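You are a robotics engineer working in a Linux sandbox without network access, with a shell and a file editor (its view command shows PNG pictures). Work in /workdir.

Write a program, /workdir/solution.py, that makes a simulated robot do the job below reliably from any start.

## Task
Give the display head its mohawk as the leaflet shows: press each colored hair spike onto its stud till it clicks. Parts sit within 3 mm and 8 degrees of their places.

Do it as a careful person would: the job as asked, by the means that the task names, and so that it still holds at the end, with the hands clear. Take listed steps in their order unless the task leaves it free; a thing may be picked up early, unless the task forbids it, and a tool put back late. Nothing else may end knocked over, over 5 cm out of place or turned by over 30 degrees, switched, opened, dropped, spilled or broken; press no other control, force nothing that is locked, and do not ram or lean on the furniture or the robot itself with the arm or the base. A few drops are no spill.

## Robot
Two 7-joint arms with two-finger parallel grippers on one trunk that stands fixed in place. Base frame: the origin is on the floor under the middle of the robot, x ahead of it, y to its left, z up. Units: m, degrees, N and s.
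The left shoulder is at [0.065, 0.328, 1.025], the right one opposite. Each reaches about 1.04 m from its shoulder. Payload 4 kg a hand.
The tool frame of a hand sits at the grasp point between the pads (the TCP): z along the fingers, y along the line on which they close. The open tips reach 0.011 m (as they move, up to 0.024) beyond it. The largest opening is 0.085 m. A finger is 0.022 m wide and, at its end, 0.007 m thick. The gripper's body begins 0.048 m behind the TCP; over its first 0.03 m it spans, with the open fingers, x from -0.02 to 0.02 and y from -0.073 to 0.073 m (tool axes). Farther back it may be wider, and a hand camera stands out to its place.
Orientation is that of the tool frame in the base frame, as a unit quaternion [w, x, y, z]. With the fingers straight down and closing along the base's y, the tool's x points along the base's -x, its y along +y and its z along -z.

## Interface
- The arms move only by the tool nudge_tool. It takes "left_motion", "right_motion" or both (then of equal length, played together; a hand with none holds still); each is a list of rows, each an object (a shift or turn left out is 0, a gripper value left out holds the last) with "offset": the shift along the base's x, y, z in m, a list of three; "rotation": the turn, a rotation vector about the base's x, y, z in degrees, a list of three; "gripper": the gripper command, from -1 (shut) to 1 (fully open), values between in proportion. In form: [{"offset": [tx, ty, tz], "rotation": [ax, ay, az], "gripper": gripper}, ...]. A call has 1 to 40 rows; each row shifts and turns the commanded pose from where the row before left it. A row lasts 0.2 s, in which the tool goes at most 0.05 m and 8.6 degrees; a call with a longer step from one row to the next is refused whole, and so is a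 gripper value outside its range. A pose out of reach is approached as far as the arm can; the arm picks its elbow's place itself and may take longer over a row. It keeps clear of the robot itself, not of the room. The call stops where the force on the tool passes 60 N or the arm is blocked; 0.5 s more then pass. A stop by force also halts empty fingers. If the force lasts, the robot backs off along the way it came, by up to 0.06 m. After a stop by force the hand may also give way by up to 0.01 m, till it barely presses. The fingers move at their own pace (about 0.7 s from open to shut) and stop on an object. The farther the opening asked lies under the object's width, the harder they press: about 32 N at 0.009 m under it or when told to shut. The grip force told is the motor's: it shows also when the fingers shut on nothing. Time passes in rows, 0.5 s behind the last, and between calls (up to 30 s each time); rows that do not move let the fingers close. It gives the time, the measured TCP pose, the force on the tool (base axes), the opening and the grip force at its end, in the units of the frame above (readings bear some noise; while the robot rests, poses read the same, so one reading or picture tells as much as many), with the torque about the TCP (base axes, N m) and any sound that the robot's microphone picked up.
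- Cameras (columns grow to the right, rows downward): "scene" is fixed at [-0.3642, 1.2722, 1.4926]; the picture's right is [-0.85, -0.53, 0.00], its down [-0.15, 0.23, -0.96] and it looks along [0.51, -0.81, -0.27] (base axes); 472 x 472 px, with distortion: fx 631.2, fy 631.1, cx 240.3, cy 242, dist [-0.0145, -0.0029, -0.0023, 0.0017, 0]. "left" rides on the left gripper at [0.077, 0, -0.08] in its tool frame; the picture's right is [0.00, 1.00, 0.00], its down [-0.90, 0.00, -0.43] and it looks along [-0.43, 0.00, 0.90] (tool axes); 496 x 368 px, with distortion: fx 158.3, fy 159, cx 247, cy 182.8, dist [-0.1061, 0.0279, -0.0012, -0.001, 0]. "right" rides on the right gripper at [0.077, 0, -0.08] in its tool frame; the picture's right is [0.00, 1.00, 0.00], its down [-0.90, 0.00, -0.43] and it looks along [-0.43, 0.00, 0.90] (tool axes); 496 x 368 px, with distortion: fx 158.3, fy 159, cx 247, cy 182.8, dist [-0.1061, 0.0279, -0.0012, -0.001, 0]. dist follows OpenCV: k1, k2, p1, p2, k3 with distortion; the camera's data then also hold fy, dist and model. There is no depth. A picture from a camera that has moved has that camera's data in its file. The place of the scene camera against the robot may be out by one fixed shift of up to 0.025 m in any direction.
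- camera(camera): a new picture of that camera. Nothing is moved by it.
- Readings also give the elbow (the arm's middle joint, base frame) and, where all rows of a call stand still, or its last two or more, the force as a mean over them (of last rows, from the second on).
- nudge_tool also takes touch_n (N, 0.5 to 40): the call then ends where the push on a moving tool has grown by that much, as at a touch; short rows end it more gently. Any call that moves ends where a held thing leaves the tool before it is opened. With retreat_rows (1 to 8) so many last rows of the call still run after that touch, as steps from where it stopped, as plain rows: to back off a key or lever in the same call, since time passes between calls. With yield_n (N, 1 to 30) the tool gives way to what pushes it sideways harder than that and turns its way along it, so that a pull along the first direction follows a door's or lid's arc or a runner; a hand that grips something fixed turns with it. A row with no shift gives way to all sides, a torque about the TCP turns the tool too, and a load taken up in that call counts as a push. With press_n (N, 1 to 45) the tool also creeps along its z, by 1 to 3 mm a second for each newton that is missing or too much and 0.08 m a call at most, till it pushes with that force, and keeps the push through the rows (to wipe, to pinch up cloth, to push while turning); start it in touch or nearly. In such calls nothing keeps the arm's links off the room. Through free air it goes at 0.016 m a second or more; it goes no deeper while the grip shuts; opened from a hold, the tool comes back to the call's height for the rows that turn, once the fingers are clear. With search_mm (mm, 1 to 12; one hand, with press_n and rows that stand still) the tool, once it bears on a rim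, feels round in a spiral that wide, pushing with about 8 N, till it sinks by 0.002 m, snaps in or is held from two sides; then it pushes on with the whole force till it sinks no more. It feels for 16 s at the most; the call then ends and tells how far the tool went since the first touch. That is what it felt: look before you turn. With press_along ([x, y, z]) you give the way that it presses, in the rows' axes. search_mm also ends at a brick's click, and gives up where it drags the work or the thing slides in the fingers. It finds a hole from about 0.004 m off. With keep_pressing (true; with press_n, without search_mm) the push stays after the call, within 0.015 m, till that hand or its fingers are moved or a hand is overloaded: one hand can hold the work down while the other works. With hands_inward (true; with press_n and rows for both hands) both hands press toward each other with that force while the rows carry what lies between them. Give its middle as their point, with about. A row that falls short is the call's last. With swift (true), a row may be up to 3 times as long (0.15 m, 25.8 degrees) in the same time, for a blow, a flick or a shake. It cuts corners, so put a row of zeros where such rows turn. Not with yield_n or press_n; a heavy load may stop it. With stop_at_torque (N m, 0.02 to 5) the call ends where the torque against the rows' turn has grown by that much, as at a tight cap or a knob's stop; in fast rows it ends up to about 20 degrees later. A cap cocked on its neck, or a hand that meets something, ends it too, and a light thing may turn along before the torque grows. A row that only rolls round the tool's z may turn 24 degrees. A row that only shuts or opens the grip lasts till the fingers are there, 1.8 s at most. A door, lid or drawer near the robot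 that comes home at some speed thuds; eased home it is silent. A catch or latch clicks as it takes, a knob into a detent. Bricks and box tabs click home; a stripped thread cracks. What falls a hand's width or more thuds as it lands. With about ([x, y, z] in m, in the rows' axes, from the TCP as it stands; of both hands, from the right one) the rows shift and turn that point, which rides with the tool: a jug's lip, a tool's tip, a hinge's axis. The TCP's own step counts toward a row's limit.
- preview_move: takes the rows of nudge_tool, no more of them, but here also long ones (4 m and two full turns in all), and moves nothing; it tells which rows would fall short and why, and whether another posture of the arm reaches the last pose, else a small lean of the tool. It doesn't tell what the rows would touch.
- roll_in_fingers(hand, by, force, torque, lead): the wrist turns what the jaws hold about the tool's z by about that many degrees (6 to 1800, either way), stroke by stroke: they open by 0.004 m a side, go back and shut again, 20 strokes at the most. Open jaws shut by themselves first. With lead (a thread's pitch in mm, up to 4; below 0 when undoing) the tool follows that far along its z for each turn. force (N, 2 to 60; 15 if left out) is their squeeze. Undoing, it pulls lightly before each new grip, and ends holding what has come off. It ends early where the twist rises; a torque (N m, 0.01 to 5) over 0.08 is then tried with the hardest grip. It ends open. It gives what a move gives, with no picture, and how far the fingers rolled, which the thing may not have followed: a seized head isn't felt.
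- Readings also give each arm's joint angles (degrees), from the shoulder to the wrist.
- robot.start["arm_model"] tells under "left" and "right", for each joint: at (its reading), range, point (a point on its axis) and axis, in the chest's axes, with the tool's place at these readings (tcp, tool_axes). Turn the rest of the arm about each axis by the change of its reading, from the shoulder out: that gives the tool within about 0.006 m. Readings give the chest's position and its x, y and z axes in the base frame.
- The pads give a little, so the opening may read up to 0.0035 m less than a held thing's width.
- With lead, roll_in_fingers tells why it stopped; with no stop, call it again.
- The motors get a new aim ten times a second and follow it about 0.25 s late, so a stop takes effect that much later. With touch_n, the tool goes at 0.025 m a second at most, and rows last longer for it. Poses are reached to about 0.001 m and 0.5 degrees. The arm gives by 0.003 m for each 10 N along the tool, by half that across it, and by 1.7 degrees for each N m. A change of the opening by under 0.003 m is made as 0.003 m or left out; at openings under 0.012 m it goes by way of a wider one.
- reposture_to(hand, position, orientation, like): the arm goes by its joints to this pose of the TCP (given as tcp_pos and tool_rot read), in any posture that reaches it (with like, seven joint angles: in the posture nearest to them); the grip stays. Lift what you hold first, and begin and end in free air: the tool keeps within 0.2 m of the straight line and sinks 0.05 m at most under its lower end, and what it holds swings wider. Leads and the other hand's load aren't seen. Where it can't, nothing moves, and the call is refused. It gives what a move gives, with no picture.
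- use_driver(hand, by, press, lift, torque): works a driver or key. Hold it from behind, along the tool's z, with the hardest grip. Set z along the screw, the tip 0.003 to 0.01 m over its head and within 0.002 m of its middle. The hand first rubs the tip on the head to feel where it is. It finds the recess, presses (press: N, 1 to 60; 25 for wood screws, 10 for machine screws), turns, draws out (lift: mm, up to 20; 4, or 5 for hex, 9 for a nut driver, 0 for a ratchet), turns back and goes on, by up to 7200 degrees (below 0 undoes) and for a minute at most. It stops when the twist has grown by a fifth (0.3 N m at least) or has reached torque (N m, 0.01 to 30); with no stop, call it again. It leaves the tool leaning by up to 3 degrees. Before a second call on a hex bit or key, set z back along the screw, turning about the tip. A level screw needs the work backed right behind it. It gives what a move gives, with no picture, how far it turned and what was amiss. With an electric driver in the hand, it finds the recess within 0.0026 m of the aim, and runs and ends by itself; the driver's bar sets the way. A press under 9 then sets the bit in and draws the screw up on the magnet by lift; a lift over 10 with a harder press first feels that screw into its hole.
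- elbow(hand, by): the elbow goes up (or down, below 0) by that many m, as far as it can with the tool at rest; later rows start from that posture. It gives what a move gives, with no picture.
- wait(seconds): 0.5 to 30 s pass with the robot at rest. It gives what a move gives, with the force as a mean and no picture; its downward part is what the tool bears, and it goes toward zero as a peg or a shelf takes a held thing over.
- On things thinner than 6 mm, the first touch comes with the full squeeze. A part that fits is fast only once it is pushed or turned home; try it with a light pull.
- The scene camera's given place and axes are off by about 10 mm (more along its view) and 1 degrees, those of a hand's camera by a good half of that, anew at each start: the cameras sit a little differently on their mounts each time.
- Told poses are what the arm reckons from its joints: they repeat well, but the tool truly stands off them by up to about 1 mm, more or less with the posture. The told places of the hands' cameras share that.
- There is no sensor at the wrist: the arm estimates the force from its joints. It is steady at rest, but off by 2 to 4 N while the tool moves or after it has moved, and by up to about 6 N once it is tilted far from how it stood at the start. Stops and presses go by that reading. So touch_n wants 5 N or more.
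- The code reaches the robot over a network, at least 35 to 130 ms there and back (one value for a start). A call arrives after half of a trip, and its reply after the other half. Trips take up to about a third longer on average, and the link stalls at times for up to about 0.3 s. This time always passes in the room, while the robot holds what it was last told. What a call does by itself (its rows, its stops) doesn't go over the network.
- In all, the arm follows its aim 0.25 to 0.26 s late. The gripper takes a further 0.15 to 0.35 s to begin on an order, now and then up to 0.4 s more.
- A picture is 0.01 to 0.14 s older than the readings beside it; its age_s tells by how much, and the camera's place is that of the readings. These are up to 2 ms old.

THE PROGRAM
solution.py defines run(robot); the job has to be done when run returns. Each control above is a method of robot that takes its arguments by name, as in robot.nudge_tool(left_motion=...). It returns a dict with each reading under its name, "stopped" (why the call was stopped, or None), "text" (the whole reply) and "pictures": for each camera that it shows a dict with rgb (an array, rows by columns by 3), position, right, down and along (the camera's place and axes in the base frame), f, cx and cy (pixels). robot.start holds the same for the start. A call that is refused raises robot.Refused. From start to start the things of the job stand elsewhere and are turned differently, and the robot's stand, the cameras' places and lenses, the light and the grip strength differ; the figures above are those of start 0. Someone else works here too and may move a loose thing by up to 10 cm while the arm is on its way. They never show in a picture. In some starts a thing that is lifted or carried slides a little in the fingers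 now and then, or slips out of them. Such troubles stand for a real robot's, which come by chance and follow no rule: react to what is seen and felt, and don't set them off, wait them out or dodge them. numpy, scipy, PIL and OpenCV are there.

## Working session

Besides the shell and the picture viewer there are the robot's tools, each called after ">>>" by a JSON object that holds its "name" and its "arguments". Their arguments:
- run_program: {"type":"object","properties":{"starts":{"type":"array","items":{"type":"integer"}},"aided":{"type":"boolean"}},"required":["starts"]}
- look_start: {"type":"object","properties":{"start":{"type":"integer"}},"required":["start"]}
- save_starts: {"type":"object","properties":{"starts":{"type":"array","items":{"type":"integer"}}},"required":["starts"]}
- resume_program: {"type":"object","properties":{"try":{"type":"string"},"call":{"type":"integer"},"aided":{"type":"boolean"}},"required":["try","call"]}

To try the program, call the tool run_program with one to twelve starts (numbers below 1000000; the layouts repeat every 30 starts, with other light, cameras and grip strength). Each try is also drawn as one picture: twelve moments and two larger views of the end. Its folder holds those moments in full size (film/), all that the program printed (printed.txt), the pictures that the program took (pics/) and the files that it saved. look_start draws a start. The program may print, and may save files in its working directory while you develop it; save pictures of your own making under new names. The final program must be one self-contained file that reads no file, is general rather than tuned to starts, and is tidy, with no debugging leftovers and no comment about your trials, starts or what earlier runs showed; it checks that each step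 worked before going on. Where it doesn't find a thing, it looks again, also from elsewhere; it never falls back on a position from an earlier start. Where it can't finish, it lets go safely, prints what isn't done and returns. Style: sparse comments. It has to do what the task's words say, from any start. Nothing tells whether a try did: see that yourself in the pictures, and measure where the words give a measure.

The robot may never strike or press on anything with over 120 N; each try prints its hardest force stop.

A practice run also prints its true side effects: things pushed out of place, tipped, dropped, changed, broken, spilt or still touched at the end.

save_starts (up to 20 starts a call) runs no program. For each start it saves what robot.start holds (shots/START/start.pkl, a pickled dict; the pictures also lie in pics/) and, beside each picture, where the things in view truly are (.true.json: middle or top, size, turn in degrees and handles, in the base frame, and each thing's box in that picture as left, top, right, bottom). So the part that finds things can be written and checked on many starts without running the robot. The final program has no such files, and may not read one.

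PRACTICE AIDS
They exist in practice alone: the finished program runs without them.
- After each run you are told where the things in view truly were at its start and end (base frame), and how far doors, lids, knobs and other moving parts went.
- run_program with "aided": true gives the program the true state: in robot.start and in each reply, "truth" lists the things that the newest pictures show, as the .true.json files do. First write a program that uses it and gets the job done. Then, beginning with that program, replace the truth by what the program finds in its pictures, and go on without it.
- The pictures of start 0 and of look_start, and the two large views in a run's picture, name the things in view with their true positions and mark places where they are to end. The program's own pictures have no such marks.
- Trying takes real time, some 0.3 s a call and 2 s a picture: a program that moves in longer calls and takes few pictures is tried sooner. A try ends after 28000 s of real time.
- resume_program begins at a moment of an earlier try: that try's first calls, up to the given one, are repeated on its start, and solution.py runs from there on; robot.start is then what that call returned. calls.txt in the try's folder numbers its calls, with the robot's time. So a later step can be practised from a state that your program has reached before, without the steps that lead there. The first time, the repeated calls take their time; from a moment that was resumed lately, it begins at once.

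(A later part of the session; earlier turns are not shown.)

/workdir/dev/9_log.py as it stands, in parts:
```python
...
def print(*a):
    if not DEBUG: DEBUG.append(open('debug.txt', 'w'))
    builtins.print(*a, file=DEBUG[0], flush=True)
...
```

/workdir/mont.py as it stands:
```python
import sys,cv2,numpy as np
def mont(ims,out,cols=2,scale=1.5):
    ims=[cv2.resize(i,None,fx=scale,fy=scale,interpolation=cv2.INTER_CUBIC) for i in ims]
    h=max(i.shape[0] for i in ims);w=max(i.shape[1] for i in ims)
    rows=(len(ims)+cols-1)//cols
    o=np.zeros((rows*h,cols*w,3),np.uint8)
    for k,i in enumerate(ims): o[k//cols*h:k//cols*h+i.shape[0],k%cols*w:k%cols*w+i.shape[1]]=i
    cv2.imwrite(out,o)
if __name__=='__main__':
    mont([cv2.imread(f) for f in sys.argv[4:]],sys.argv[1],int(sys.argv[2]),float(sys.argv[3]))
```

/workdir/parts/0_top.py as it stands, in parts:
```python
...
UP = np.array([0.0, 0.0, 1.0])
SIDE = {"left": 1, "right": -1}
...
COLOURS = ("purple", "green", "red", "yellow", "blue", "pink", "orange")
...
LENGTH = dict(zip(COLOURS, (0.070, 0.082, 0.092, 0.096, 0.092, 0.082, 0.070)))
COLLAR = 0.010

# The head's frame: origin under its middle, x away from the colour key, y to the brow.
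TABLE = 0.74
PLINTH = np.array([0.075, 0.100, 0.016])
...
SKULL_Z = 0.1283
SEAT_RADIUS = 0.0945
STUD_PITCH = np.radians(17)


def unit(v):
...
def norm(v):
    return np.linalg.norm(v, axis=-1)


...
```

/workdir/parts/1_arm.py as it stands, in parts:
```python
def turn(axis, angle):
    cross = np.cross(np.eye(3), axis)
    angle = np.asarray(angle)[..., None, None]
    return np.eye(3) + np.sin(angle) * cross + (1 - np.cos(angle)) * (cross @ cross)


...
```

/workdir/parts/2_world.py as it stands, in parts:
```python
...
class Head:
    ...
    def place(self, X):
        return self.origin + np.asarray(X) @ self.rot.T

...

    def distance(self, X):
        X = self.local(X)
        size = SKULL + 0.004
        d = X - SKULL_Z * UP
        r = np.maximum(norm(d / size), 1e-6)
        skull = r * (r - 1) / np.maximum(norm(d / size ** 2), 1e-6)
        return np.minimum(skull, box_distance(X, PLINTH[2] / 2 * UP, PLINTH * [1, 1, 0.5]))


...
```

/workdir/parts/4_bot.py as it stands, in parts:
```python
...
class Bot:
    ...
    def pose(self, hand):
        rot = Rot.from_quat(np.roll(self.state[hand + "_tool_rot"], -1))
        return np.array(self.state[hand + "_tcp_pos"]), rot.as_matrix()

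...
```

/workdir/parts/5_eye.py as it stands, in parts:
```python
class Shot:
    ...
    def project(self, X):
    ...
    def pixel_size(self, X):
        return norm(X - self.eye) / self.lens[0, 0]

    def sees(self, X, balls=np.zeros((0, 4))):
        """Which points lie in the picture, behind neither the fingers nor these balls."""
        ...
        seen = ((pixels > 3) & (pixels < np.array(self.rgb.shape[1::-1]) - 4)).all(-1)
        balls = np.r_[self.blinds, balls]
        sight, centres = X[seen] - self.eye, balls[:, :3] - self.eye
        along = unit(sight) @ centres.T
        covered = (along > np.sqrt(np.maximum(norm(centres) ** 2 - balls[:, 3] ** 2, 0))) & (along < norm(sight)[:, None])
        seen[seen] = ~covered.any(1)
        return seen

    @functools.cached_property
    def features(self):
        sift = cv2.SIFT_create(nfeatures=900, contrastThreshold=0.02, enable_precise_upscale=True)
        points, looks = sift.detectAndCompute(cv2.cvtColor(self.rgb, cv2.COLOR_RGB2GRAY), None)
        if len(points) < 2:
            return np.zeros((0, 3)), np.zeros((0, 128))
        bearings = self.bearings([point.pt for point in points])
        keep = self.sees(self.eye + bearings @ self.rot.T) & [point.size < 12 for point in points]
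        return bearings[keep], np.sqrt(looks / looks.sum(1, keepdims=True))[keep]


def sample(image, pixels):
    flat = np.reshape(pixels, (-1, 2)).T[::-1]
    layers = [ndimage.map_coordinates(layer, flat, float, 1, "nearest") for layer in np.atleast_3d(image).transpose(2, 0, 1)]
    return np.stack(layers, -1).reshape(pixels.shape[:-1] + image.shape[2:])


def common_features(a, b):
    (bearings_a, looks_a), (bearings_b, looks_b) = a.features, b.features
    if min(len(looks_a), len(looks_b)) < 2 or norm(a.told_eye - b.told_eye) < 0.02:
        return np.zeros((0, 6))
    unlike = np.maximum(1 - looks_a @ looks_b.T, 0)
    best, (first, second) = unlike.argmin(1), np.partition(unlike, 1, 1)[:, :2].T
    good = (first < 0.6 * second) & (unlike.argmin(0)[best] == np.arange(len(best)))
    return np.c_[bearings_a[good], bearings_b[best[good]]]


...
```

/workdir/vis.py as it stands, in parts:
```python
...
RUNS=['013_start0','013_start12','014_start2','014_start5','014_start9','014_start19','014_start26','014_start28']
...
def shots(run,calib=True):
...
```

View /workdir/tmp/a.png

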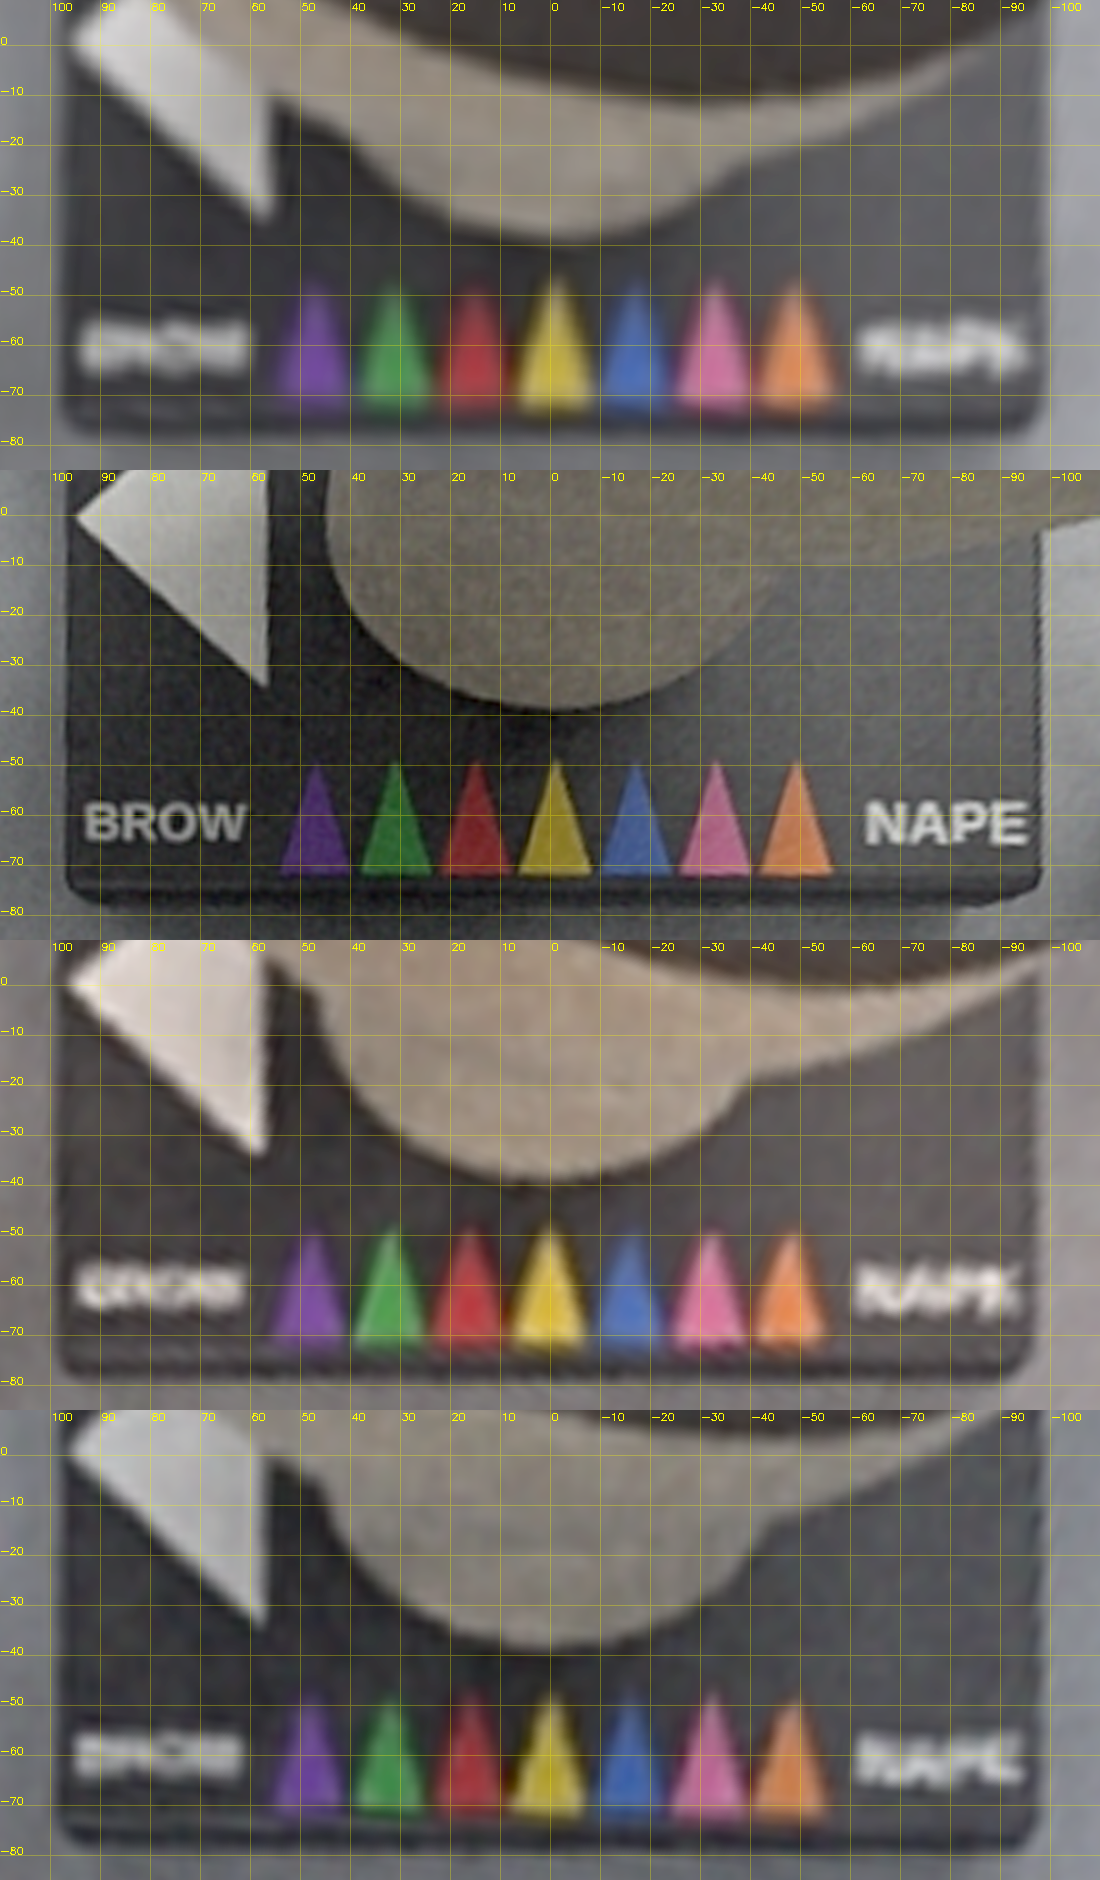

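```bash
cd /workdir && cat > t3.py <<'EOF'
from vis import *
def head_balls(h):
    a=np.radians(np.arange(0,360,45))
    B=np.r_[np.c_[0*a,0.017*np.cos(a),SKULL_Z+0.017*np.sin(a),0*a+0.077],[[0,0.006,0.03,0.042],[0,-0.006,0.03,0.042]]]
    return np.c_[h.place(B[:,:3]),B[:,3]]
for run in RUNS:
  S,M=shots(run)
  for h in SIDE:
    out=[]
    for c in COLOURS:
        px=[]
        for s in S:
            t=s.fresh.get(c+' hair spike')
            if s.hand!=h or not t or s.tag not in('survey','first') : continue
            X=np.r_[t['centre'][:2],0.74]+np.linspace(0.02,0.6*LENGTH[c],6)[:,None]*UP
            ok=s.sees(X,head_balls(s.head))
            px+=list(sample(s.rgb,s.project(X[ok])))
        hsv=cv2.cvtColor(np.float32(px)[None]/255,cv2.COLOR_RGB2HSV)[0];hue=(hsv[:,0]+10)%360-10
        if c=='red': hue=(hue+100)%360-100
        out.append('%4.0f/%4.0f/%4.0f s%.2f v%.2f'%(*np.percentile(hue,[15,50,85]),np.median(hsv[:,1]),np.median(hsv[:,2])))
    print(run[4:],h[0],' |'.join(out))
ims=[cv2.imread(glob.glob(f'shots/{i}/pics/*right.png')[0]) for i in range(30)]
mont(ims,'tmp/a.png',6,0.6)
EOF
python t3.py
```

```text
start0 l  266/ 267/ 267 s0.68 v0.39 | 125/ 126/ 127 s0.65 v0.38 |  -3/  -3/  -2 s0.80 v0.45 |  51/  51/  52 s0.85 v0.50 | 222/ 223/ 223 s0.76 v0.47 | 330/ 331/ 331 s0.59 v0.54 |  23/  24/  24 s0.84 v0.50
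start0 r  267/ 268/ 269 s0.69 v0.39 | 124/ 125/ 126 s0.65 v0.31 |  -3/  -2/  -2 s0.80 v0.46 |  50/  50/  51 s0.86 v0.45 | 222/ 223/ 223 s0.78 v0.40 | 331/ 331/ 332 s0.60 v0.54 |  22/  23/  24 s0.83 v0.48
start12 l  271/ 273/ 274 s0.68 v0.29 | 120/ 120/ 121 s0.65 v0.28 |  -1/  -1/  -1 s0.82 v0.35 |  49/  49/  49 s0.89 v0.41 | 222/ 222/ 223 s0.76 v0.36 | 337/ 337/ 338 s0.62 v0.43 |  23/  24/  24 s0.88 v0.40
start12 r  267/ 269/ 270 s0.69 v0.35 | 123/ 124/ 125 s0.66 v0.31 |  -3/  -2/  -1 s0.79 v0.38 |  51/  52/  52 s0.88 v0.43 | 221/ 222/ 223 s0.76 v0.37 | 332/ 333/ 334 s0.60 v0.49 |  24/  25/  26 s0.87 v0.43
start2 l  269/ 270/ 270 s0.67 v0.38 | 121/ 122/ 123 s0.62 v0.38 |  -3/  -2/  -2 s0.80 v0.51 |  49/  49/  50 s0.87 v0.56 | 222/ 223/ 223 s0.76 v0.46 | 333/ 334/ 334 s0.60 v0.60 |  22/  23/  23 s0.86 v0.55
start2 r  271/ 272/ 273 s0.67 v0.42 | 118/ 119/ 121 s0.61 v0.36 |  -2/  -2/  -1 s0.82 v0.53 |  47/  47/  48 s0.87 v0.59 | 221/ 223/ 223 s0.75 v0.43 | 335/ 336/ 336 s0.61 v0.68 |  21/  22/  23 s0.86 v0.58
start5 l  262/ 262/ 264 s0.69 v0.46 | 129/ 129/ 130 s0.66 v0.41 | -10/  -4/  -4 s0.79 v0.50 |  54/  55/  56 s0.82 v0.54 | 222/ 223/ 224 s0.79 v0.62 | 323/ 324/ 325 s0.56 v0.61 |  24/  25/  25 s0.81 v0.58
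start5 r  264/ 265/ 266 s0.69 v0.44 | 126/ 127/ 128 s0.66 v0.38 |  -4/  -4/  -3 s0.81 v0.48 |  52/  52/  53 s0.84 v0.51 | 222/ 223/ 223 s0.79 v0.40 | 326/ 327/ 328 s0.58 v0.62 |  24/  24/  25 s0.83 v0.49
start9 l  270/ 273/ 274 s0.67 v0.29 | 119/ 120/ 121 s0.63 v0.29 |  -2/  -2/  -2 s0.81 v0.45 |  48/  49/  49 s0.87 v0.46 | 223/ 223/ 224 s0.75 v0.39 | 334/ 335/ 336 s0.61 v0.51 |  22/  23/  23 s0.86 v0.47
start9 r  269/ 270/ 273 s0.68 v0.29 | 119/ 121/ 122 s0.64 v0.22 |  -3/  -2/  -2 s0.81 v0.40 |  50/  50/  51 s0.88 v0.38 | 222/ 222/ 223 s0.78 v0.32 | 332/ 334/ 335 s0.61 v0.50 |  23/  24/  25 s0.88 v0.40Traceback (most recent call last):
  File "/workdir/t3.py", line 18, in <module>
    hsv=cv2.cvtColor(np.float32(px)[None]/255,cv2.COLOR_RGB2HSV)[0];hue=(hsv[:,0]+10)%360-10
        ~~~~~~~~~~~~^^^^^^^^^^^^^^^^^^^^^^^^^^^^^^^^^^^^^^^^^^^^
cv2.error: OpenCV(4.12.0) /io/opencv/modules/imgproc/src/color.cpp:199: error: (-215:Assertion failed) !_src.empty() in function 'cvtColor'
```

View /workdir/tmp/a.png

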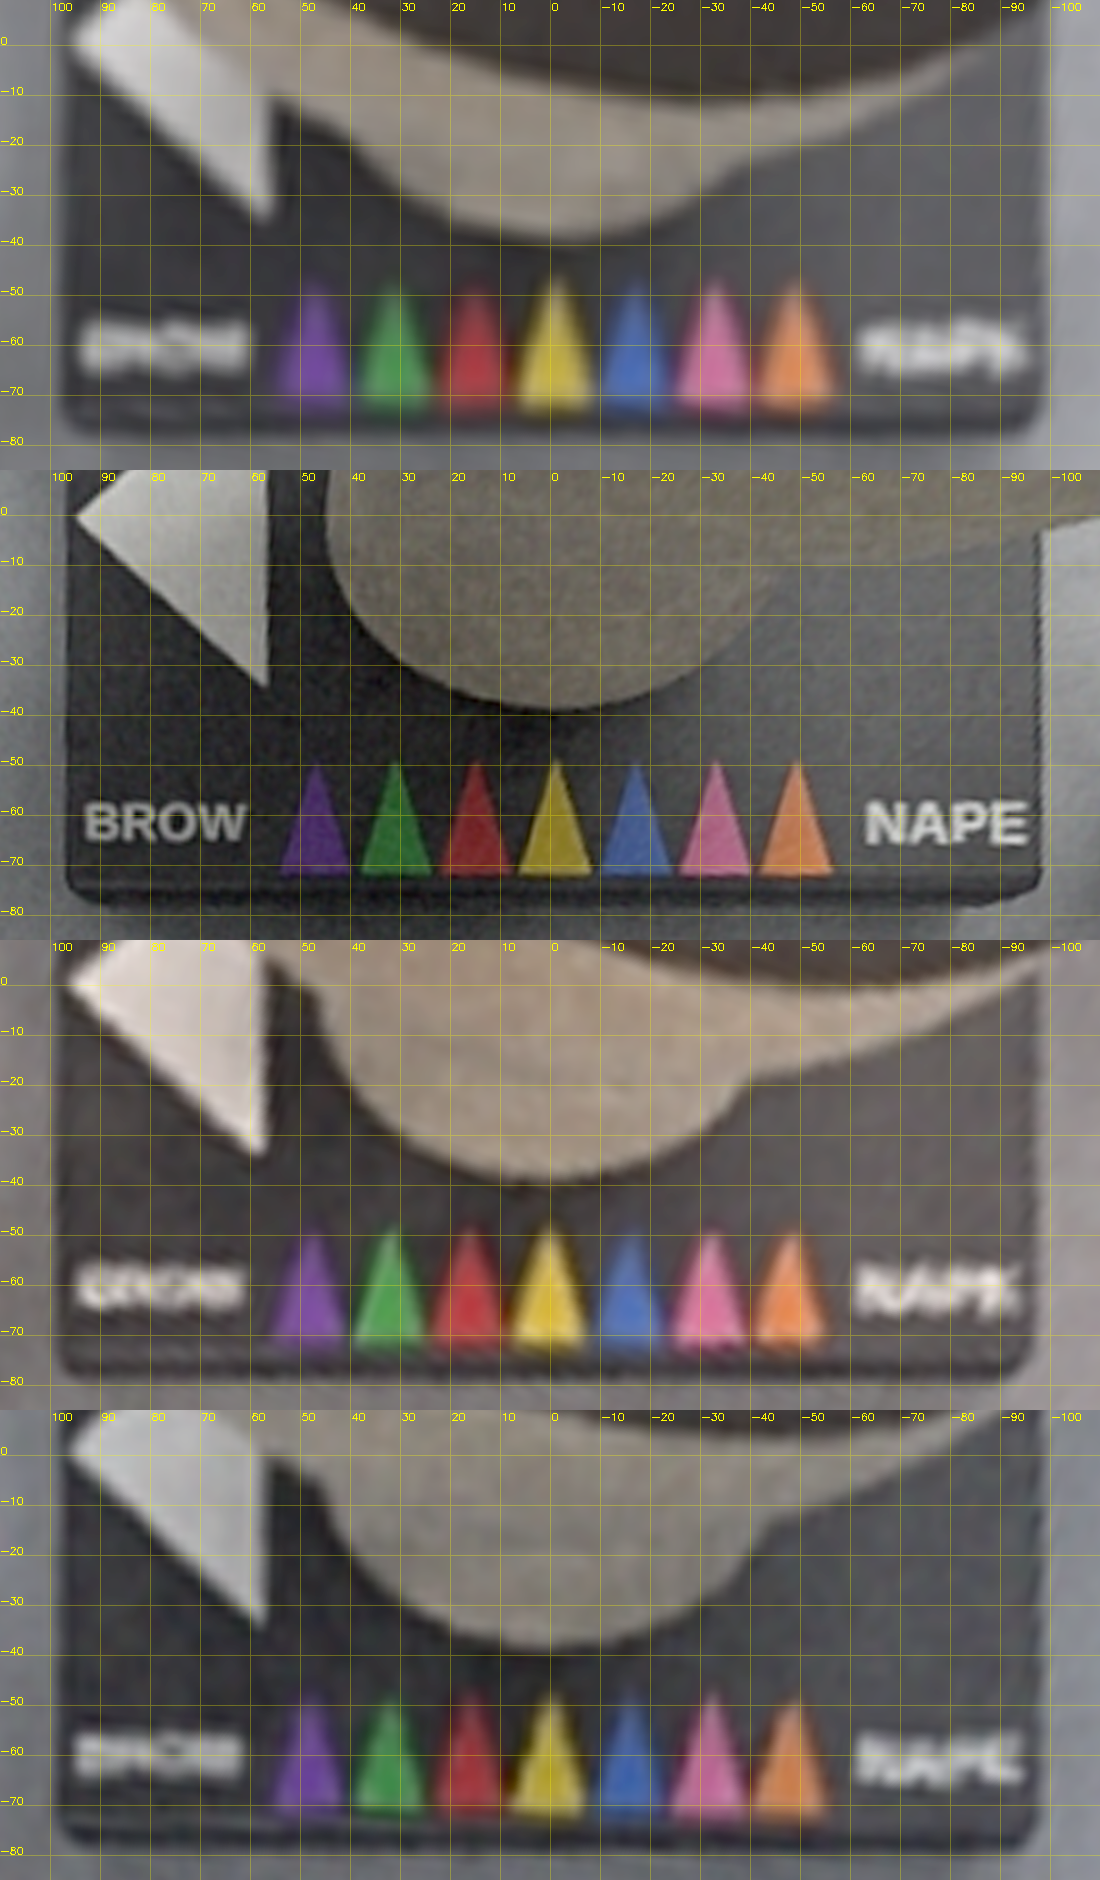

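```bash
cd /workdir && sed -i 's/^        hsv=cv2/        if not px: out.append("none");continue\n        hsv=cv2/; s/^for run in RUNS:/for run in RUNS[5:]:/' t3.py && python t3.py
```

```text
start19 l  271/ 272/ 272 s0.67 v0.46 | 119/ 120/ 121 s0.61 v0.39 |none |  47/  48/  48 s0.86 v0.63 | 223/ 223/ 224 s0.74 v0.56 | 334/ 335/ 336 s0.61 v0.70 |  22/  23/  23 s0.86 v0.66
start19 r  268/ 268/ 269 s0.67 v0.51 | 121/ 122/ 124 s0.62 v0.38 |  -2/  -2/  -1 s0.81 v0.44 |  48/  49/  50 s0.85 v0.57 | 222/ 223/ 224 s0.75 v0.55 | 332/ 332/ 333 s0.59 v0.72 |  22/  23/  24 s0.83 v0.59
start26 l  263/ 263/ 263 s0.71 v0.40 | 128/ 129/ 130 s0.65 v0.38 |  -5/  -4/  -4 s0.80 v0.43 |  47/  52/  53 s0.86 v0.36 | 224/ 224/ 225 s0.78 v0.51 | 324/ 324/ 325 s0.59 v0.49 |  23/  24/  24 s0.83 v0.49
start26 r  273/ 273/ 274 s0.66 v0.42 | 118/ 119/ 120 s0.61 v0.35 |  -2/  -1/  -1 s0.81 v0.49 |none | 223/ 224/ 224 s0.73 v0.45 | 337/ 337/ 337 s0.63 v0.61 |  22/  22/  23 s0.87 v0.50
start28 l  266/ 267/ 268 s0.70 v0.35 | 124/ 126/ 127 s0.65 v0.29 |  -4/  -3/  -2 s0.81 v0.41 |  49/  50/  51 s0.86 v0.45 | 222/ 223/ 223 s0.78 v0.40 | 329/ 331/ 331 s0.61 v0.41 |  23/  23/  24 s0.86 v0.48
start28 r  265/ 266/ 267 s0.71 v0.34 | 127/ 127/ 130 s0.65 v0.28 |  -4/  -4/  -4 s0.82 v0.38 |  50/  50/  51 s0.87 v0.38 | 223/ 223/ 224 s0.80 v0.35 | 328/ 329/ 329 s0.61 v0.41 |  22/  23/  24 s0.85 v0.41
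```

View /workdir/tmp/a.png

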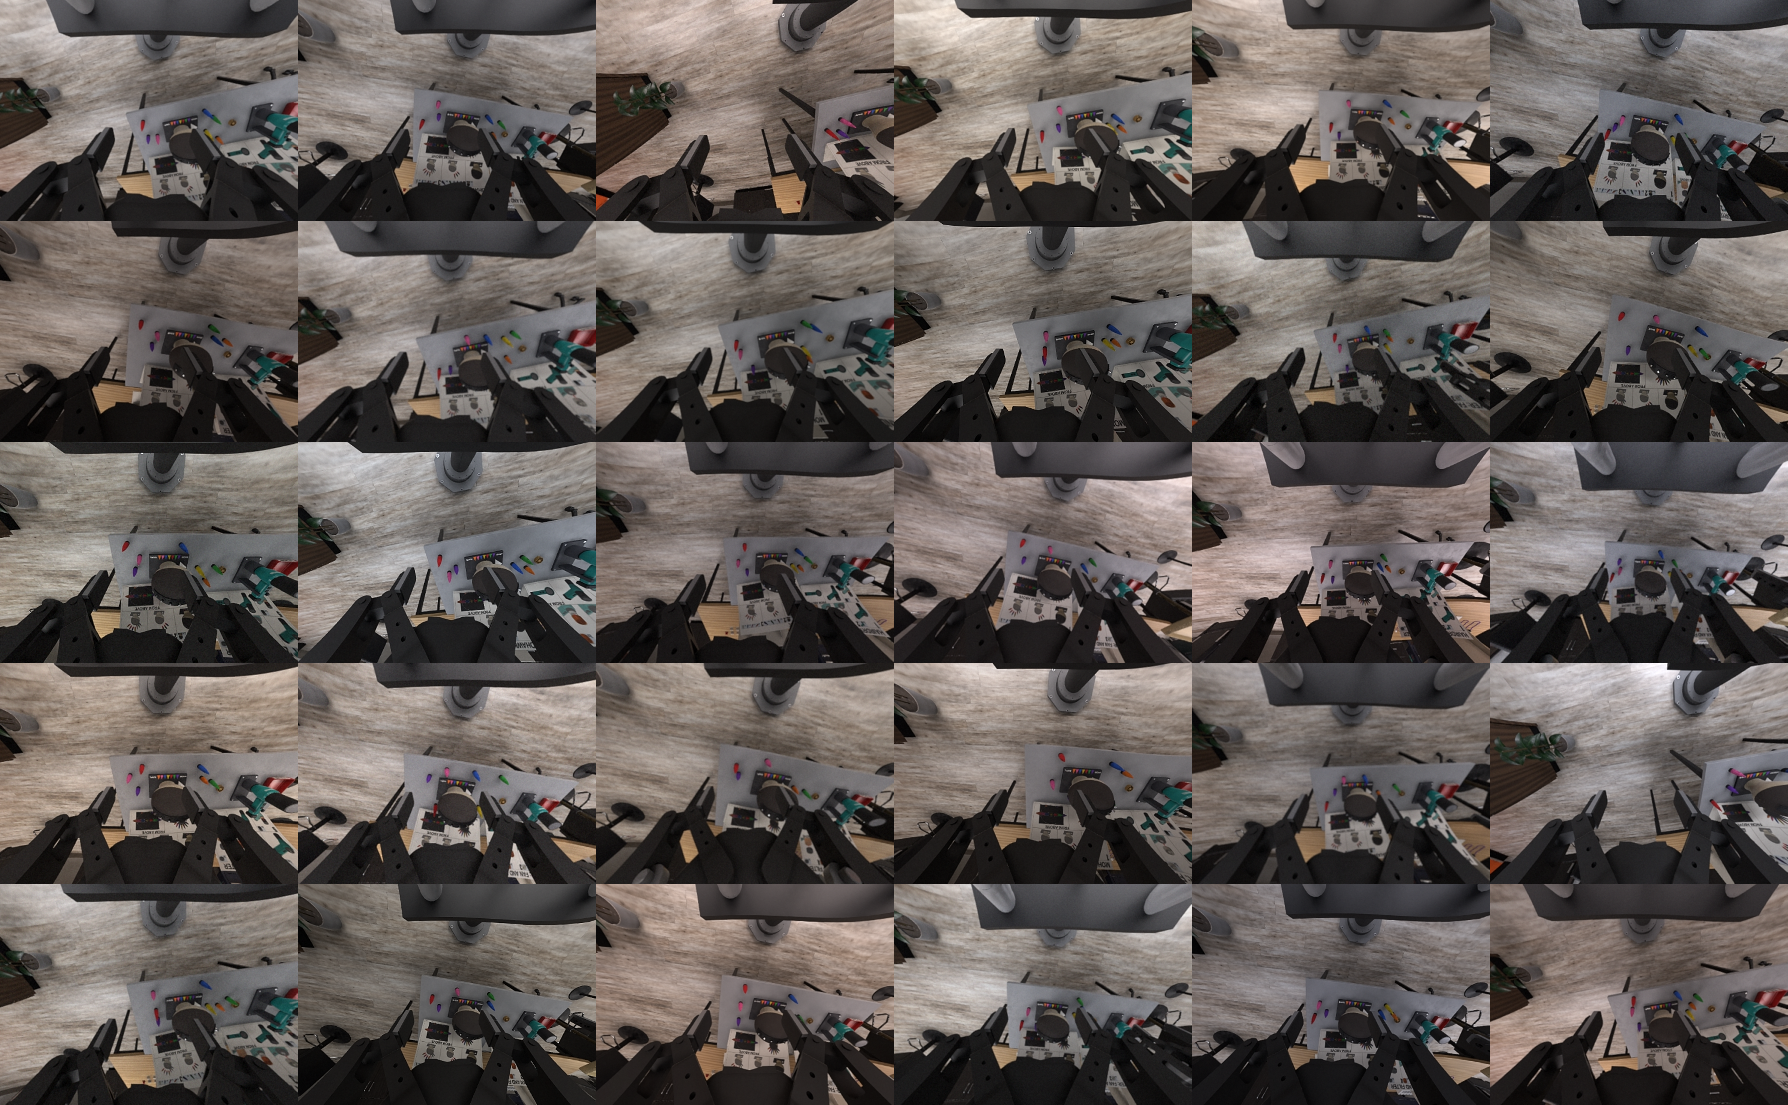

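```bash
cd /workdir && python - <<'EOF'
import re
s=open('parts/0_top.py').read()
s=s.replace('''COLLAR = 0.010
''','''COLLAR = 0.010
HUE = dict(zip(COLOURS, (268, 124, 358, 50, 223, 331, 23)))
SATURATION = dict(zip(COLOURS, (0.68, 0.64, 0.80, 0.86, 0.76, 0.60, 0.85)))
''')
s=s.replace('''STUD_PITCH = np.radians(17)
''','''STUD_PITCH = np.radians(17)
KEY_BASE, KEY_TIP, KEY_PITCH = -0.0715, -0.0485, 0.016
''')
open('parts/0_top.py','w').write(s)
s=open('parts/2_world.py').read()
s=s.replace('''    def distance(self, X):
        X = self.local(X)
''','''    def balls(self):
        angles = np.radians(np.arange(0, 360, 45))
        skull = [(0, 0.017 * np.cos(a), SKULL_Z + 0.017 * np.sin(a), 0.077) for a in angles]
        balls = np.array(skull + [(0, y, 0.03, 0.04) for y in (-0.006, 0.006)])
        return np.c_[self.place(balls[:, :3]), balls[:, 3]]

    def distance(self, X):
        X = self.local(X)
''')
open('parts/2_world.py','w').write(s)
s=open('parts/5_eye.py').read()
s=s.replace('''    @functools.cached_property
    def features(self):''','''    @functools.cached_property
    def paints(self):
        return likeness(self.rgb)

    @functools.cached_property
    def features(self):''')
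s=s.replace('''def common_features(''','''def likeness(rgb):
    """For each spike's colour, how like it the pixels are, from 0 to 1."""
    hue, saturation, value = np.moveaxis(cv2.cvtColor(np.float32(rgb) / 255, cv2.COLOR_RGB2HSV), -1, 0)
    lit = np.clip(value / 0.06 - 1, 0, 1)
    return {colour: lit * np.clip(4 * saturation / SATURATION[colour] - 1.8, 0, 1)
            * np.clip(2.4 - np.abs((hue - HUE[colour] + 180) % 360 - 180) / 7, 0, 1) for colour in COLOURS}


def common_features(''')
open('parts/5_eye.py','w').write(s)
EOF
cat > parts/6_find.py <<'EOF'


NOTHING = np.zeros((0, 4))
KEY_MIDDLES = np.array([(KEY_BASE + (KEY_TIP - KEY_BASE) / 3, KEY_PITCH * (3 - i), PLINTH[2]) for i in range(7)])


def table_grid(cell):
    x, y = np.meshgrid(np.arange(0.35, 1.05, cell), np.arange(-0.65, 0.65, cell), indexing="ij")
    return np.stack([x, y, np.full(x.shape, TABLE)], -1)


def key_marks(x, y):
    """The key's seven triangles and its two words."""
    half = 0.45 * KEY_PITCH * (KEY_TIP - x) / (KEY_TIP - KEY_BASE)
    triangles = [(x > KEY_BASE) & (np.abs(y - middle) < half) for middle in KEY_MIDDLES[:, 1]]
    return np.array(triangles + [(np.abs(x + 0.0612) < 0.004) & (np.abs(y - at) < 0.016) for at in (0.078, -0.078)], float)


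def guess_head(shot):
    """Where the key's colours follow each other best, at the height of the plinth."""
    cell = 0.0025
    grid = table_grid(cell)
    X = grid + PLINTH[2] * UP
    pixels = shot.project(X).astype(np.float32)
    maps = [cv2.blur(cv2.remap(shot.paints[colour], pixels, None, cv2.INTER_LINEAR), (3, 3)) for colour in COLOURS]
    guesses = []
    for yaw in np.radians(np.arange(-90, 91, 3)):
        steps = np.round(KEY_MIDDLES @ turn(UP, yaw).T / cell).astype(int)
        score = sum(np.roll(layer, -step[:2], (0, 1)) for layer, step in zip(maps, steps))
        guesses.append((score.max(), *grid.reshape(-1, 3)[score.argmax()], yaw))
    return Head(max(guesses)[1:])


def fit_key(shot, head, balls=NOTHING):
    """The head as this picture shows its key, starting from a guess, or None."""
    x, y = np.meshgrid(np.arange(-0.0744, -0.044, 0.00025), np.arange(-0.09475, 0.095, 0.00025), indexing="ij")
    marks = key_marks(x, y)
    local = np.stack([x, y, np.full(x.shape, PLINTH[2])], -1)[2::5, 2::5]
    pivot, grain = KEY_MIDDLES[3], shot.pixel_size(head.place(KEY_MIDDLES[3]))
    for blur in (max(0.002, grain), 0.7 * grain):
        seen = shot.sees(head.place(local), np.r_[balls, head.balls()])
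        layers = ndimage.gaussian_filter(marks, (0, blur / 0.00025, blur / 0.00025), mode="constant")[:, 2::5, 2::5]
        shown = layers[:, seen].sum(1) > 0.6 * layers.sum((1, 2))
        if shown[:7].sum() < 5:
            return None
        basis = np.c_[layers[:, seen].T, np.ones(seen.sum()), local[seen, 1]]
        solver = np.linalg.pinv(basis, 1e-4)

        def moved(step):
            yaw = head.pose[3] + step[2] / 0.05
            return Head([*head.place(pivot) + [*step[:2], 0] - turn(UP, yaw) @ pivot, yaw])

        def errors(step):
            rgb = sample(shot.rgb, shot.project(moved(step).place(local[seen])))
            return (rgb - basis @ (solver @ rgb)).ravel() / rgb.std(0).mean()

        fit = optimize.least_squares(errors, np.zeros(3), x_scale=0.001, max_nfev=12, xtol=1e-3)
        head = moved(fit.x)
    paints = likeness(sample(shot.rgb, shot.project(head.place(KEY_MIDDLES)))[None])
    right = sum(shown[i] and paints[colour][0, i] > 0.05 for i, colour in enumerate(COLOURS))
    head.info = right, shown[:7].sum(), np.mean(fit.fun ** 2)  # DEV
    return head if right >= 4 and np.mean(fit.fun ** 2) < 0.25 else None
EOF
cat > t4.py <<'EOF'
from vis import *
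for run in sys.argv[1:] or RUNS:
  S,M=shots(run);print(run)
  for s in S:
    if s.tag not in('start','first','survey','inspect','final'): continue
    t0=time.time();g=guess_head(s);t1=time.time();h=fit_key(s,g);t2=time.time()
    k=[1000,1000,1000,57.3]
    print('  ',s.hand[0],s.tag[:3],s.head and ((g.pose-s.head.pose)*k).round(),h and (h.pose-s.head.pose)*k,h and np.array(h.info),round(t1-t0,2),round(t2-t1,2), round(1000*s.pixel_size(g.place(KEY_MIDDLES[3])),1))
EOF
python t4.py 013_start0 014_start26
```

```text
013_start0
   l sta [ 3. -3.  0. -2.] [ 1.91 -0.88  0.    0.36] [7.   7.   0.07] 0.05 0.16 3.7
   r sta [ 1. -3.  0. -2.] [ 0.23 -0.28  0.    0.31] [7.   7.   0.08] 0.05 0.14 3.5
   l fir [ 3. -3.  0. -2.] [ 2.2  -0.17  0.    0.23] [7.   7.   0.07] 0.05 0.14 3.3
   l fir [ 3. -3.  0. -2.] [ 1.11 -1.    0.    0.17] [7.   7.   0.05] 0.05 0.15 3.3
   l sur [ 1. -3.  0. -2.] [ 0.43 -0.33  0.    0.21] [7.   7.   0.07] 0.05 0.12 2.3
   l sur [ 3. -5.  0. -5.] [1.1  0.34 0.   0.12] [7.   7.   0.07] 0.05 0.14 2.4
   l sur [ 3. -5.  0. -5.] [0.85 0.69 0.   0.22] [7.   7.   0.05] 0.05 0.14 2.5
   l sur [ 3. -3.  0. -2.] [ 2.38 -0.51  0.    0.19] [7.   7.   0.07] 0.05 0.12 2.0
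   l sur [ 3. -5.  0. -5.] [1.09 0.72 0.   0.19] [7.   7.   0.05] 0.05 0.13 2.2
   l sur [ -2. -15.   0. -14.] None None 0.05 0.05 2.4
   r fir [3. 2. 0. 1.] [ 0.37 -0.08  0.    0.33] [7.   7.   0.07] 0.05 0.15 3.4
   r fir [ 1. -3.  0. -2.] [ 0.54 -0.32  0.    0.4 ] [7.   7.   0.08] 0.05 0.15 3.6
   r sur [ 1. -3.  0. -2.] [ 0.5  -0.34  0.    0.27] [7.   7.   0.07] 0.05 0.11 2.2
   r sur [1. 5. 0. 4.] [ 0.48 -0.33  0.    0.27] [7.   7.   0.06] 0.05 0.12 2.2
   r sur [ 1. -3.  0. -2.] [ 0.38 -0.17  0.    0.29] [7.   7.   0.05] 0.05 0.13 2.5
   r sur [ 1. -3.  0. -2.] [ 0.93 -0.02  0.    0.25] [7.   7.   0.06] 0.05 0.12 2.0
   r sur [1. 5. 0. 4.] [0.41 0.29 0.   0.34] [7.   7.   0.05] 0.05 0.13 2.3
   l ins [1. 2. 0. 1.] [1.79 0.84 0.   0.32] [7.   7.   0.07] 0.05 0.12 2.4
   l ins [ 3. -3.  0. -2.] [ 1.03 -0.62  0.    0.2 ] [7.   7.   0.06] 0.05 0.12 2.3
   l ins [ 3. -3.  0. -2.] [ 0.79 -0.39  0.   -0.  ] [7.   7.   0.07] 0.05 0.12 2.2
   l ins [ 3. -3.  0. -2.] [2.21 0.92 0.   0.06] [7.   7.   0.07] 0.05 0.13 2.3
   r ins [ 1. -3.  0. -2.] [ 0.72 -0.23  0.    0.07] [7.   7.   0.07] 0.05 0.11 2.2
   l ins [ 1. -3.  0. -2.] [ 1.03 -0.65  0.   -0.09] [7.   7.   0.06] 0.05 0.12 2.2
   l ins [ 3. -5.  0. -5.] [ 1.89  0.21  0.   -0.08] [7.   7.   0.07] 0.05 0.13 2.1
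   l fin [ 1. -3.  0. -2.] [ 1.57  0.48  0.   -0.14] [7.   7.   0.07] 0.05 0.12 2.5
014_start26
   l sta [1. 0. 0. 1.] [ 1.55 -0.48  0.   -0.14] [7.   7.   0.07] 0.05 0.15 3.4
   r sta [ 1. -2.  0. -2.] [ 1.13 -0.02  0.   -0.15] [7.   7.   0.07] 0.05 0.15 3.5
   l fir [1. 0. 0. 1.] [ 1.94 -0.57  0.   -0.13] [7.   7.   0.06] 0.05 0.15 3.7
   l fir [1. 0. 0. 1.] [ 1.38 -0.3   0.   -0.26] [7.   7.   0.06] 0.05 0.14 3.5
   l sur [1. 0. 0. 1.] [ 1.75 -0.4   0.   -0.22] [7.   7.   0.06] 0.04 0.12 2.3
   l sur [1. 0. 0. 1.] [ 1.19 -0.52  0.   -0.14] [7.   7.   0.06] 0.05 0.11 2.4
   l sur [ 2. -2.  0. -1.] [1.46 0.16 0.   0.1 ] [7.   7.   0.06] 0.04 0.12 2.5
   l sur [ 2. -2.  0. -1.] [1.89 0.36 0.   0.03] [7.   7.   0.07] 0.04 0.11 2.0
   l sur [ 2. -2.  0. -1.] [ 1.53 -0.16  0.    0.09] [6.   6.   0.05] 0.04 0.12 2.4
   r fir [ 2. -2.  0. -1.] [1.48 0.01 0.   0.14] [7.   7.   0.05] 0.05 0.13 3.1
   r fir [ 4. -2.  0. -1.] [1.92 0.36 0.   0.21] [7.   7.   0.06] 0.05 0.15 3.5
   r sur [ 2. -2.  0. -1.] [1.41 0.06 0.   0.29] [7.   7.   0.07] 0.05 0.11 2.2
   r sur [-1. -2.  0. -1.] [0.79 0.33 0.   0.19] [7.   7.   0.07] 0.04 0.11 2.1
   r sur [ 2. -2.  0. -1.] [0.81 0.19 0.   0.13] [7.   7.   0.06] 0.04 0.12 2.4
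   r sur [-1. -4.  0. -4.] [1.62 0.73 0.   0.25] [7.   7.   0.06] 0.04 0.13 2.0
   r sur [-1. -2.  0. -1.] [ 1.22 -0.04  0.    0.17] [7.   7.   0.06] 0.05 0.11 2.1
   r sur [-3.  6.  0.  5.] None None 0.04 0.04 2.4
   r ins [ 2. -2.  0. -1.] [1.28 0.23 0.   0.22] [7.   7.   0.06] 0.04 0.12 2.3
   l ins [ 2. -2.  0. -1.] [ 1.5  -0.09  0.    0.22] [7.   7.   0.07] 0.04 0.12 2.3
   r ins [ 2. -2.  0. -1.] [1.01 0.17 0.   0.31] [7.   7.   0.07] 0.05 0.11 2.2
   l ins [ 2. -2.  0. -1.] [ 1.69 -0.18  0.    0.17] [7.   7.   0.06] 0.04 0.11 2.2
   r ins [ 2. -3.  0. -1.] [ 0.72 -0.68  0.   -0.1 ] [7.   7.   0.06] 0.05 0.12 2.1
   r ins [ 2. -3.  0. -1.] [ 0.63 -0.21  0.    0.02] [7.   7.   0.06] 0.05 0.12 2.3
```

```bash
cd /workdir && cat > t5.py <<'EOF'
from vis import *
A=[];b=[];tags=[]
for run in RUNS:
  S,M=shots(run);miss=[]
  for i,s in enumerate(S):
    if s.tag not in('start','first','survey','inspect','final') or not s.head: continue
    g=guess_head(s);h=fit_key(s,g)
    if h is None: miss.append((i,s.tag,fit_key(s,s.head) is not None));continue
    e=s.head.local(h.place(KEY_MIDDLES[3]))-KEY_MIDDLES[3];d=s.head.local(s.eye)-KEY_MIDDLES[3]
    if norm(e)>0.006: print('BAD',run,i,e*1000,h.info);continue
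    A.append(d[:2]/d[2]);b.append([*e[:2]*1000,np.degrees(h.pose[3]-s.head.pose[3])]);tags.append((run,s.hand))
  print(run,miss)
A=np.array(A);b=np.array(b)
D=np.r_[np.c_[np.ones(len(A)),0*A[:,0],-A[:,0]],np.c_[0*A[:,0],np.ones(len(A)),-A[:,1]]];y=np.r_[b[:,0],b[:,1]]
x=np.linalg.lstsq(D,y,rcond=None)[0];print('dx dy dz',x,'yaw',b[:,2].mean());r=(y-D@x).reshape(2,-1).T
for t in dict.fromkeys(tags):
    k=[u==t for u in tags];print(t,r[k].mean(0),r[k].std(0),b[k,2].mean().round(2),b[k,2].std().round(2))
EOF
python t5.py
```

```text
013_start0 [(9, 'survey', False)]
013_start12 [(9, 'survey', False), (17, 'survey', False)]
014_start2 [(9, 'survey', False)]
014_start5 [(16, 'survey', False)]
014_start9 [(0, 'start', True), (9, 'survey', False)]
014_start19 [(16, 'survey', False)]
014_start26 [(16, 'survey', False)]
014_start28 [(8, 'survey', False), (16, 'survey', False)]
dx dy dz [0.29 0.17 0.35] yaw -0.05903683728186028
('013_start0', 'left') [ 0.94 -0.62] [0.59 0.64] 0.13 0.15
('013_start0', 'right') [-0.01 -0.82] [0.19 0.2 ] 0.28 0.09
('013_start12', 'left') [-0.35  0.26] [0.46 0.43] -0.48 0.14
('013_start12', 'right') [-0.63 -0.11] [0.31 0.54] -0.32 0.18
('014_start2', 'left') [0.34 0.67] [0.82 1.04] 0.2 0.08
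('014_start2', 'right') [0.25 0.51] [0.3  0.33] -0.24 0.12
('014_start5', 'left') [ 0.59 -0.36] [0.34 0.5 ] 0.2 0.05
('014_start5', 'right') [-0.09  0.21] [0.32 0.25] -0.17 0.29
('014_start9', 'right') [-1.89  1.75] [0.71 0.92] -0.24 0.11
('014_start9', 'left') [0.31 1.25] [0.2  0.48] -0.17 0.27
('014_start19', 'left') [-0.3   0.29] [0.2  0.27] 0.16 0.06
('014_start19', 'right') [-0.07  0.67] [0.29 0.3 ] 0.18 0.07
('014_start26', 'left') [ 1.15 -0.  ] [0.19 0.21] -0.03 0.16
('014_start26', 'right') [ 0.67 -0.08] [0.33 0.26] 0.14 0.14
('014_start28', 'left') [ 0.16 -0.66] [0.35 0.15] 0.06 0.04
('014_start28', 'right') [-0.61 -2.23] [0.63 0.72] -0.3 0.14
```

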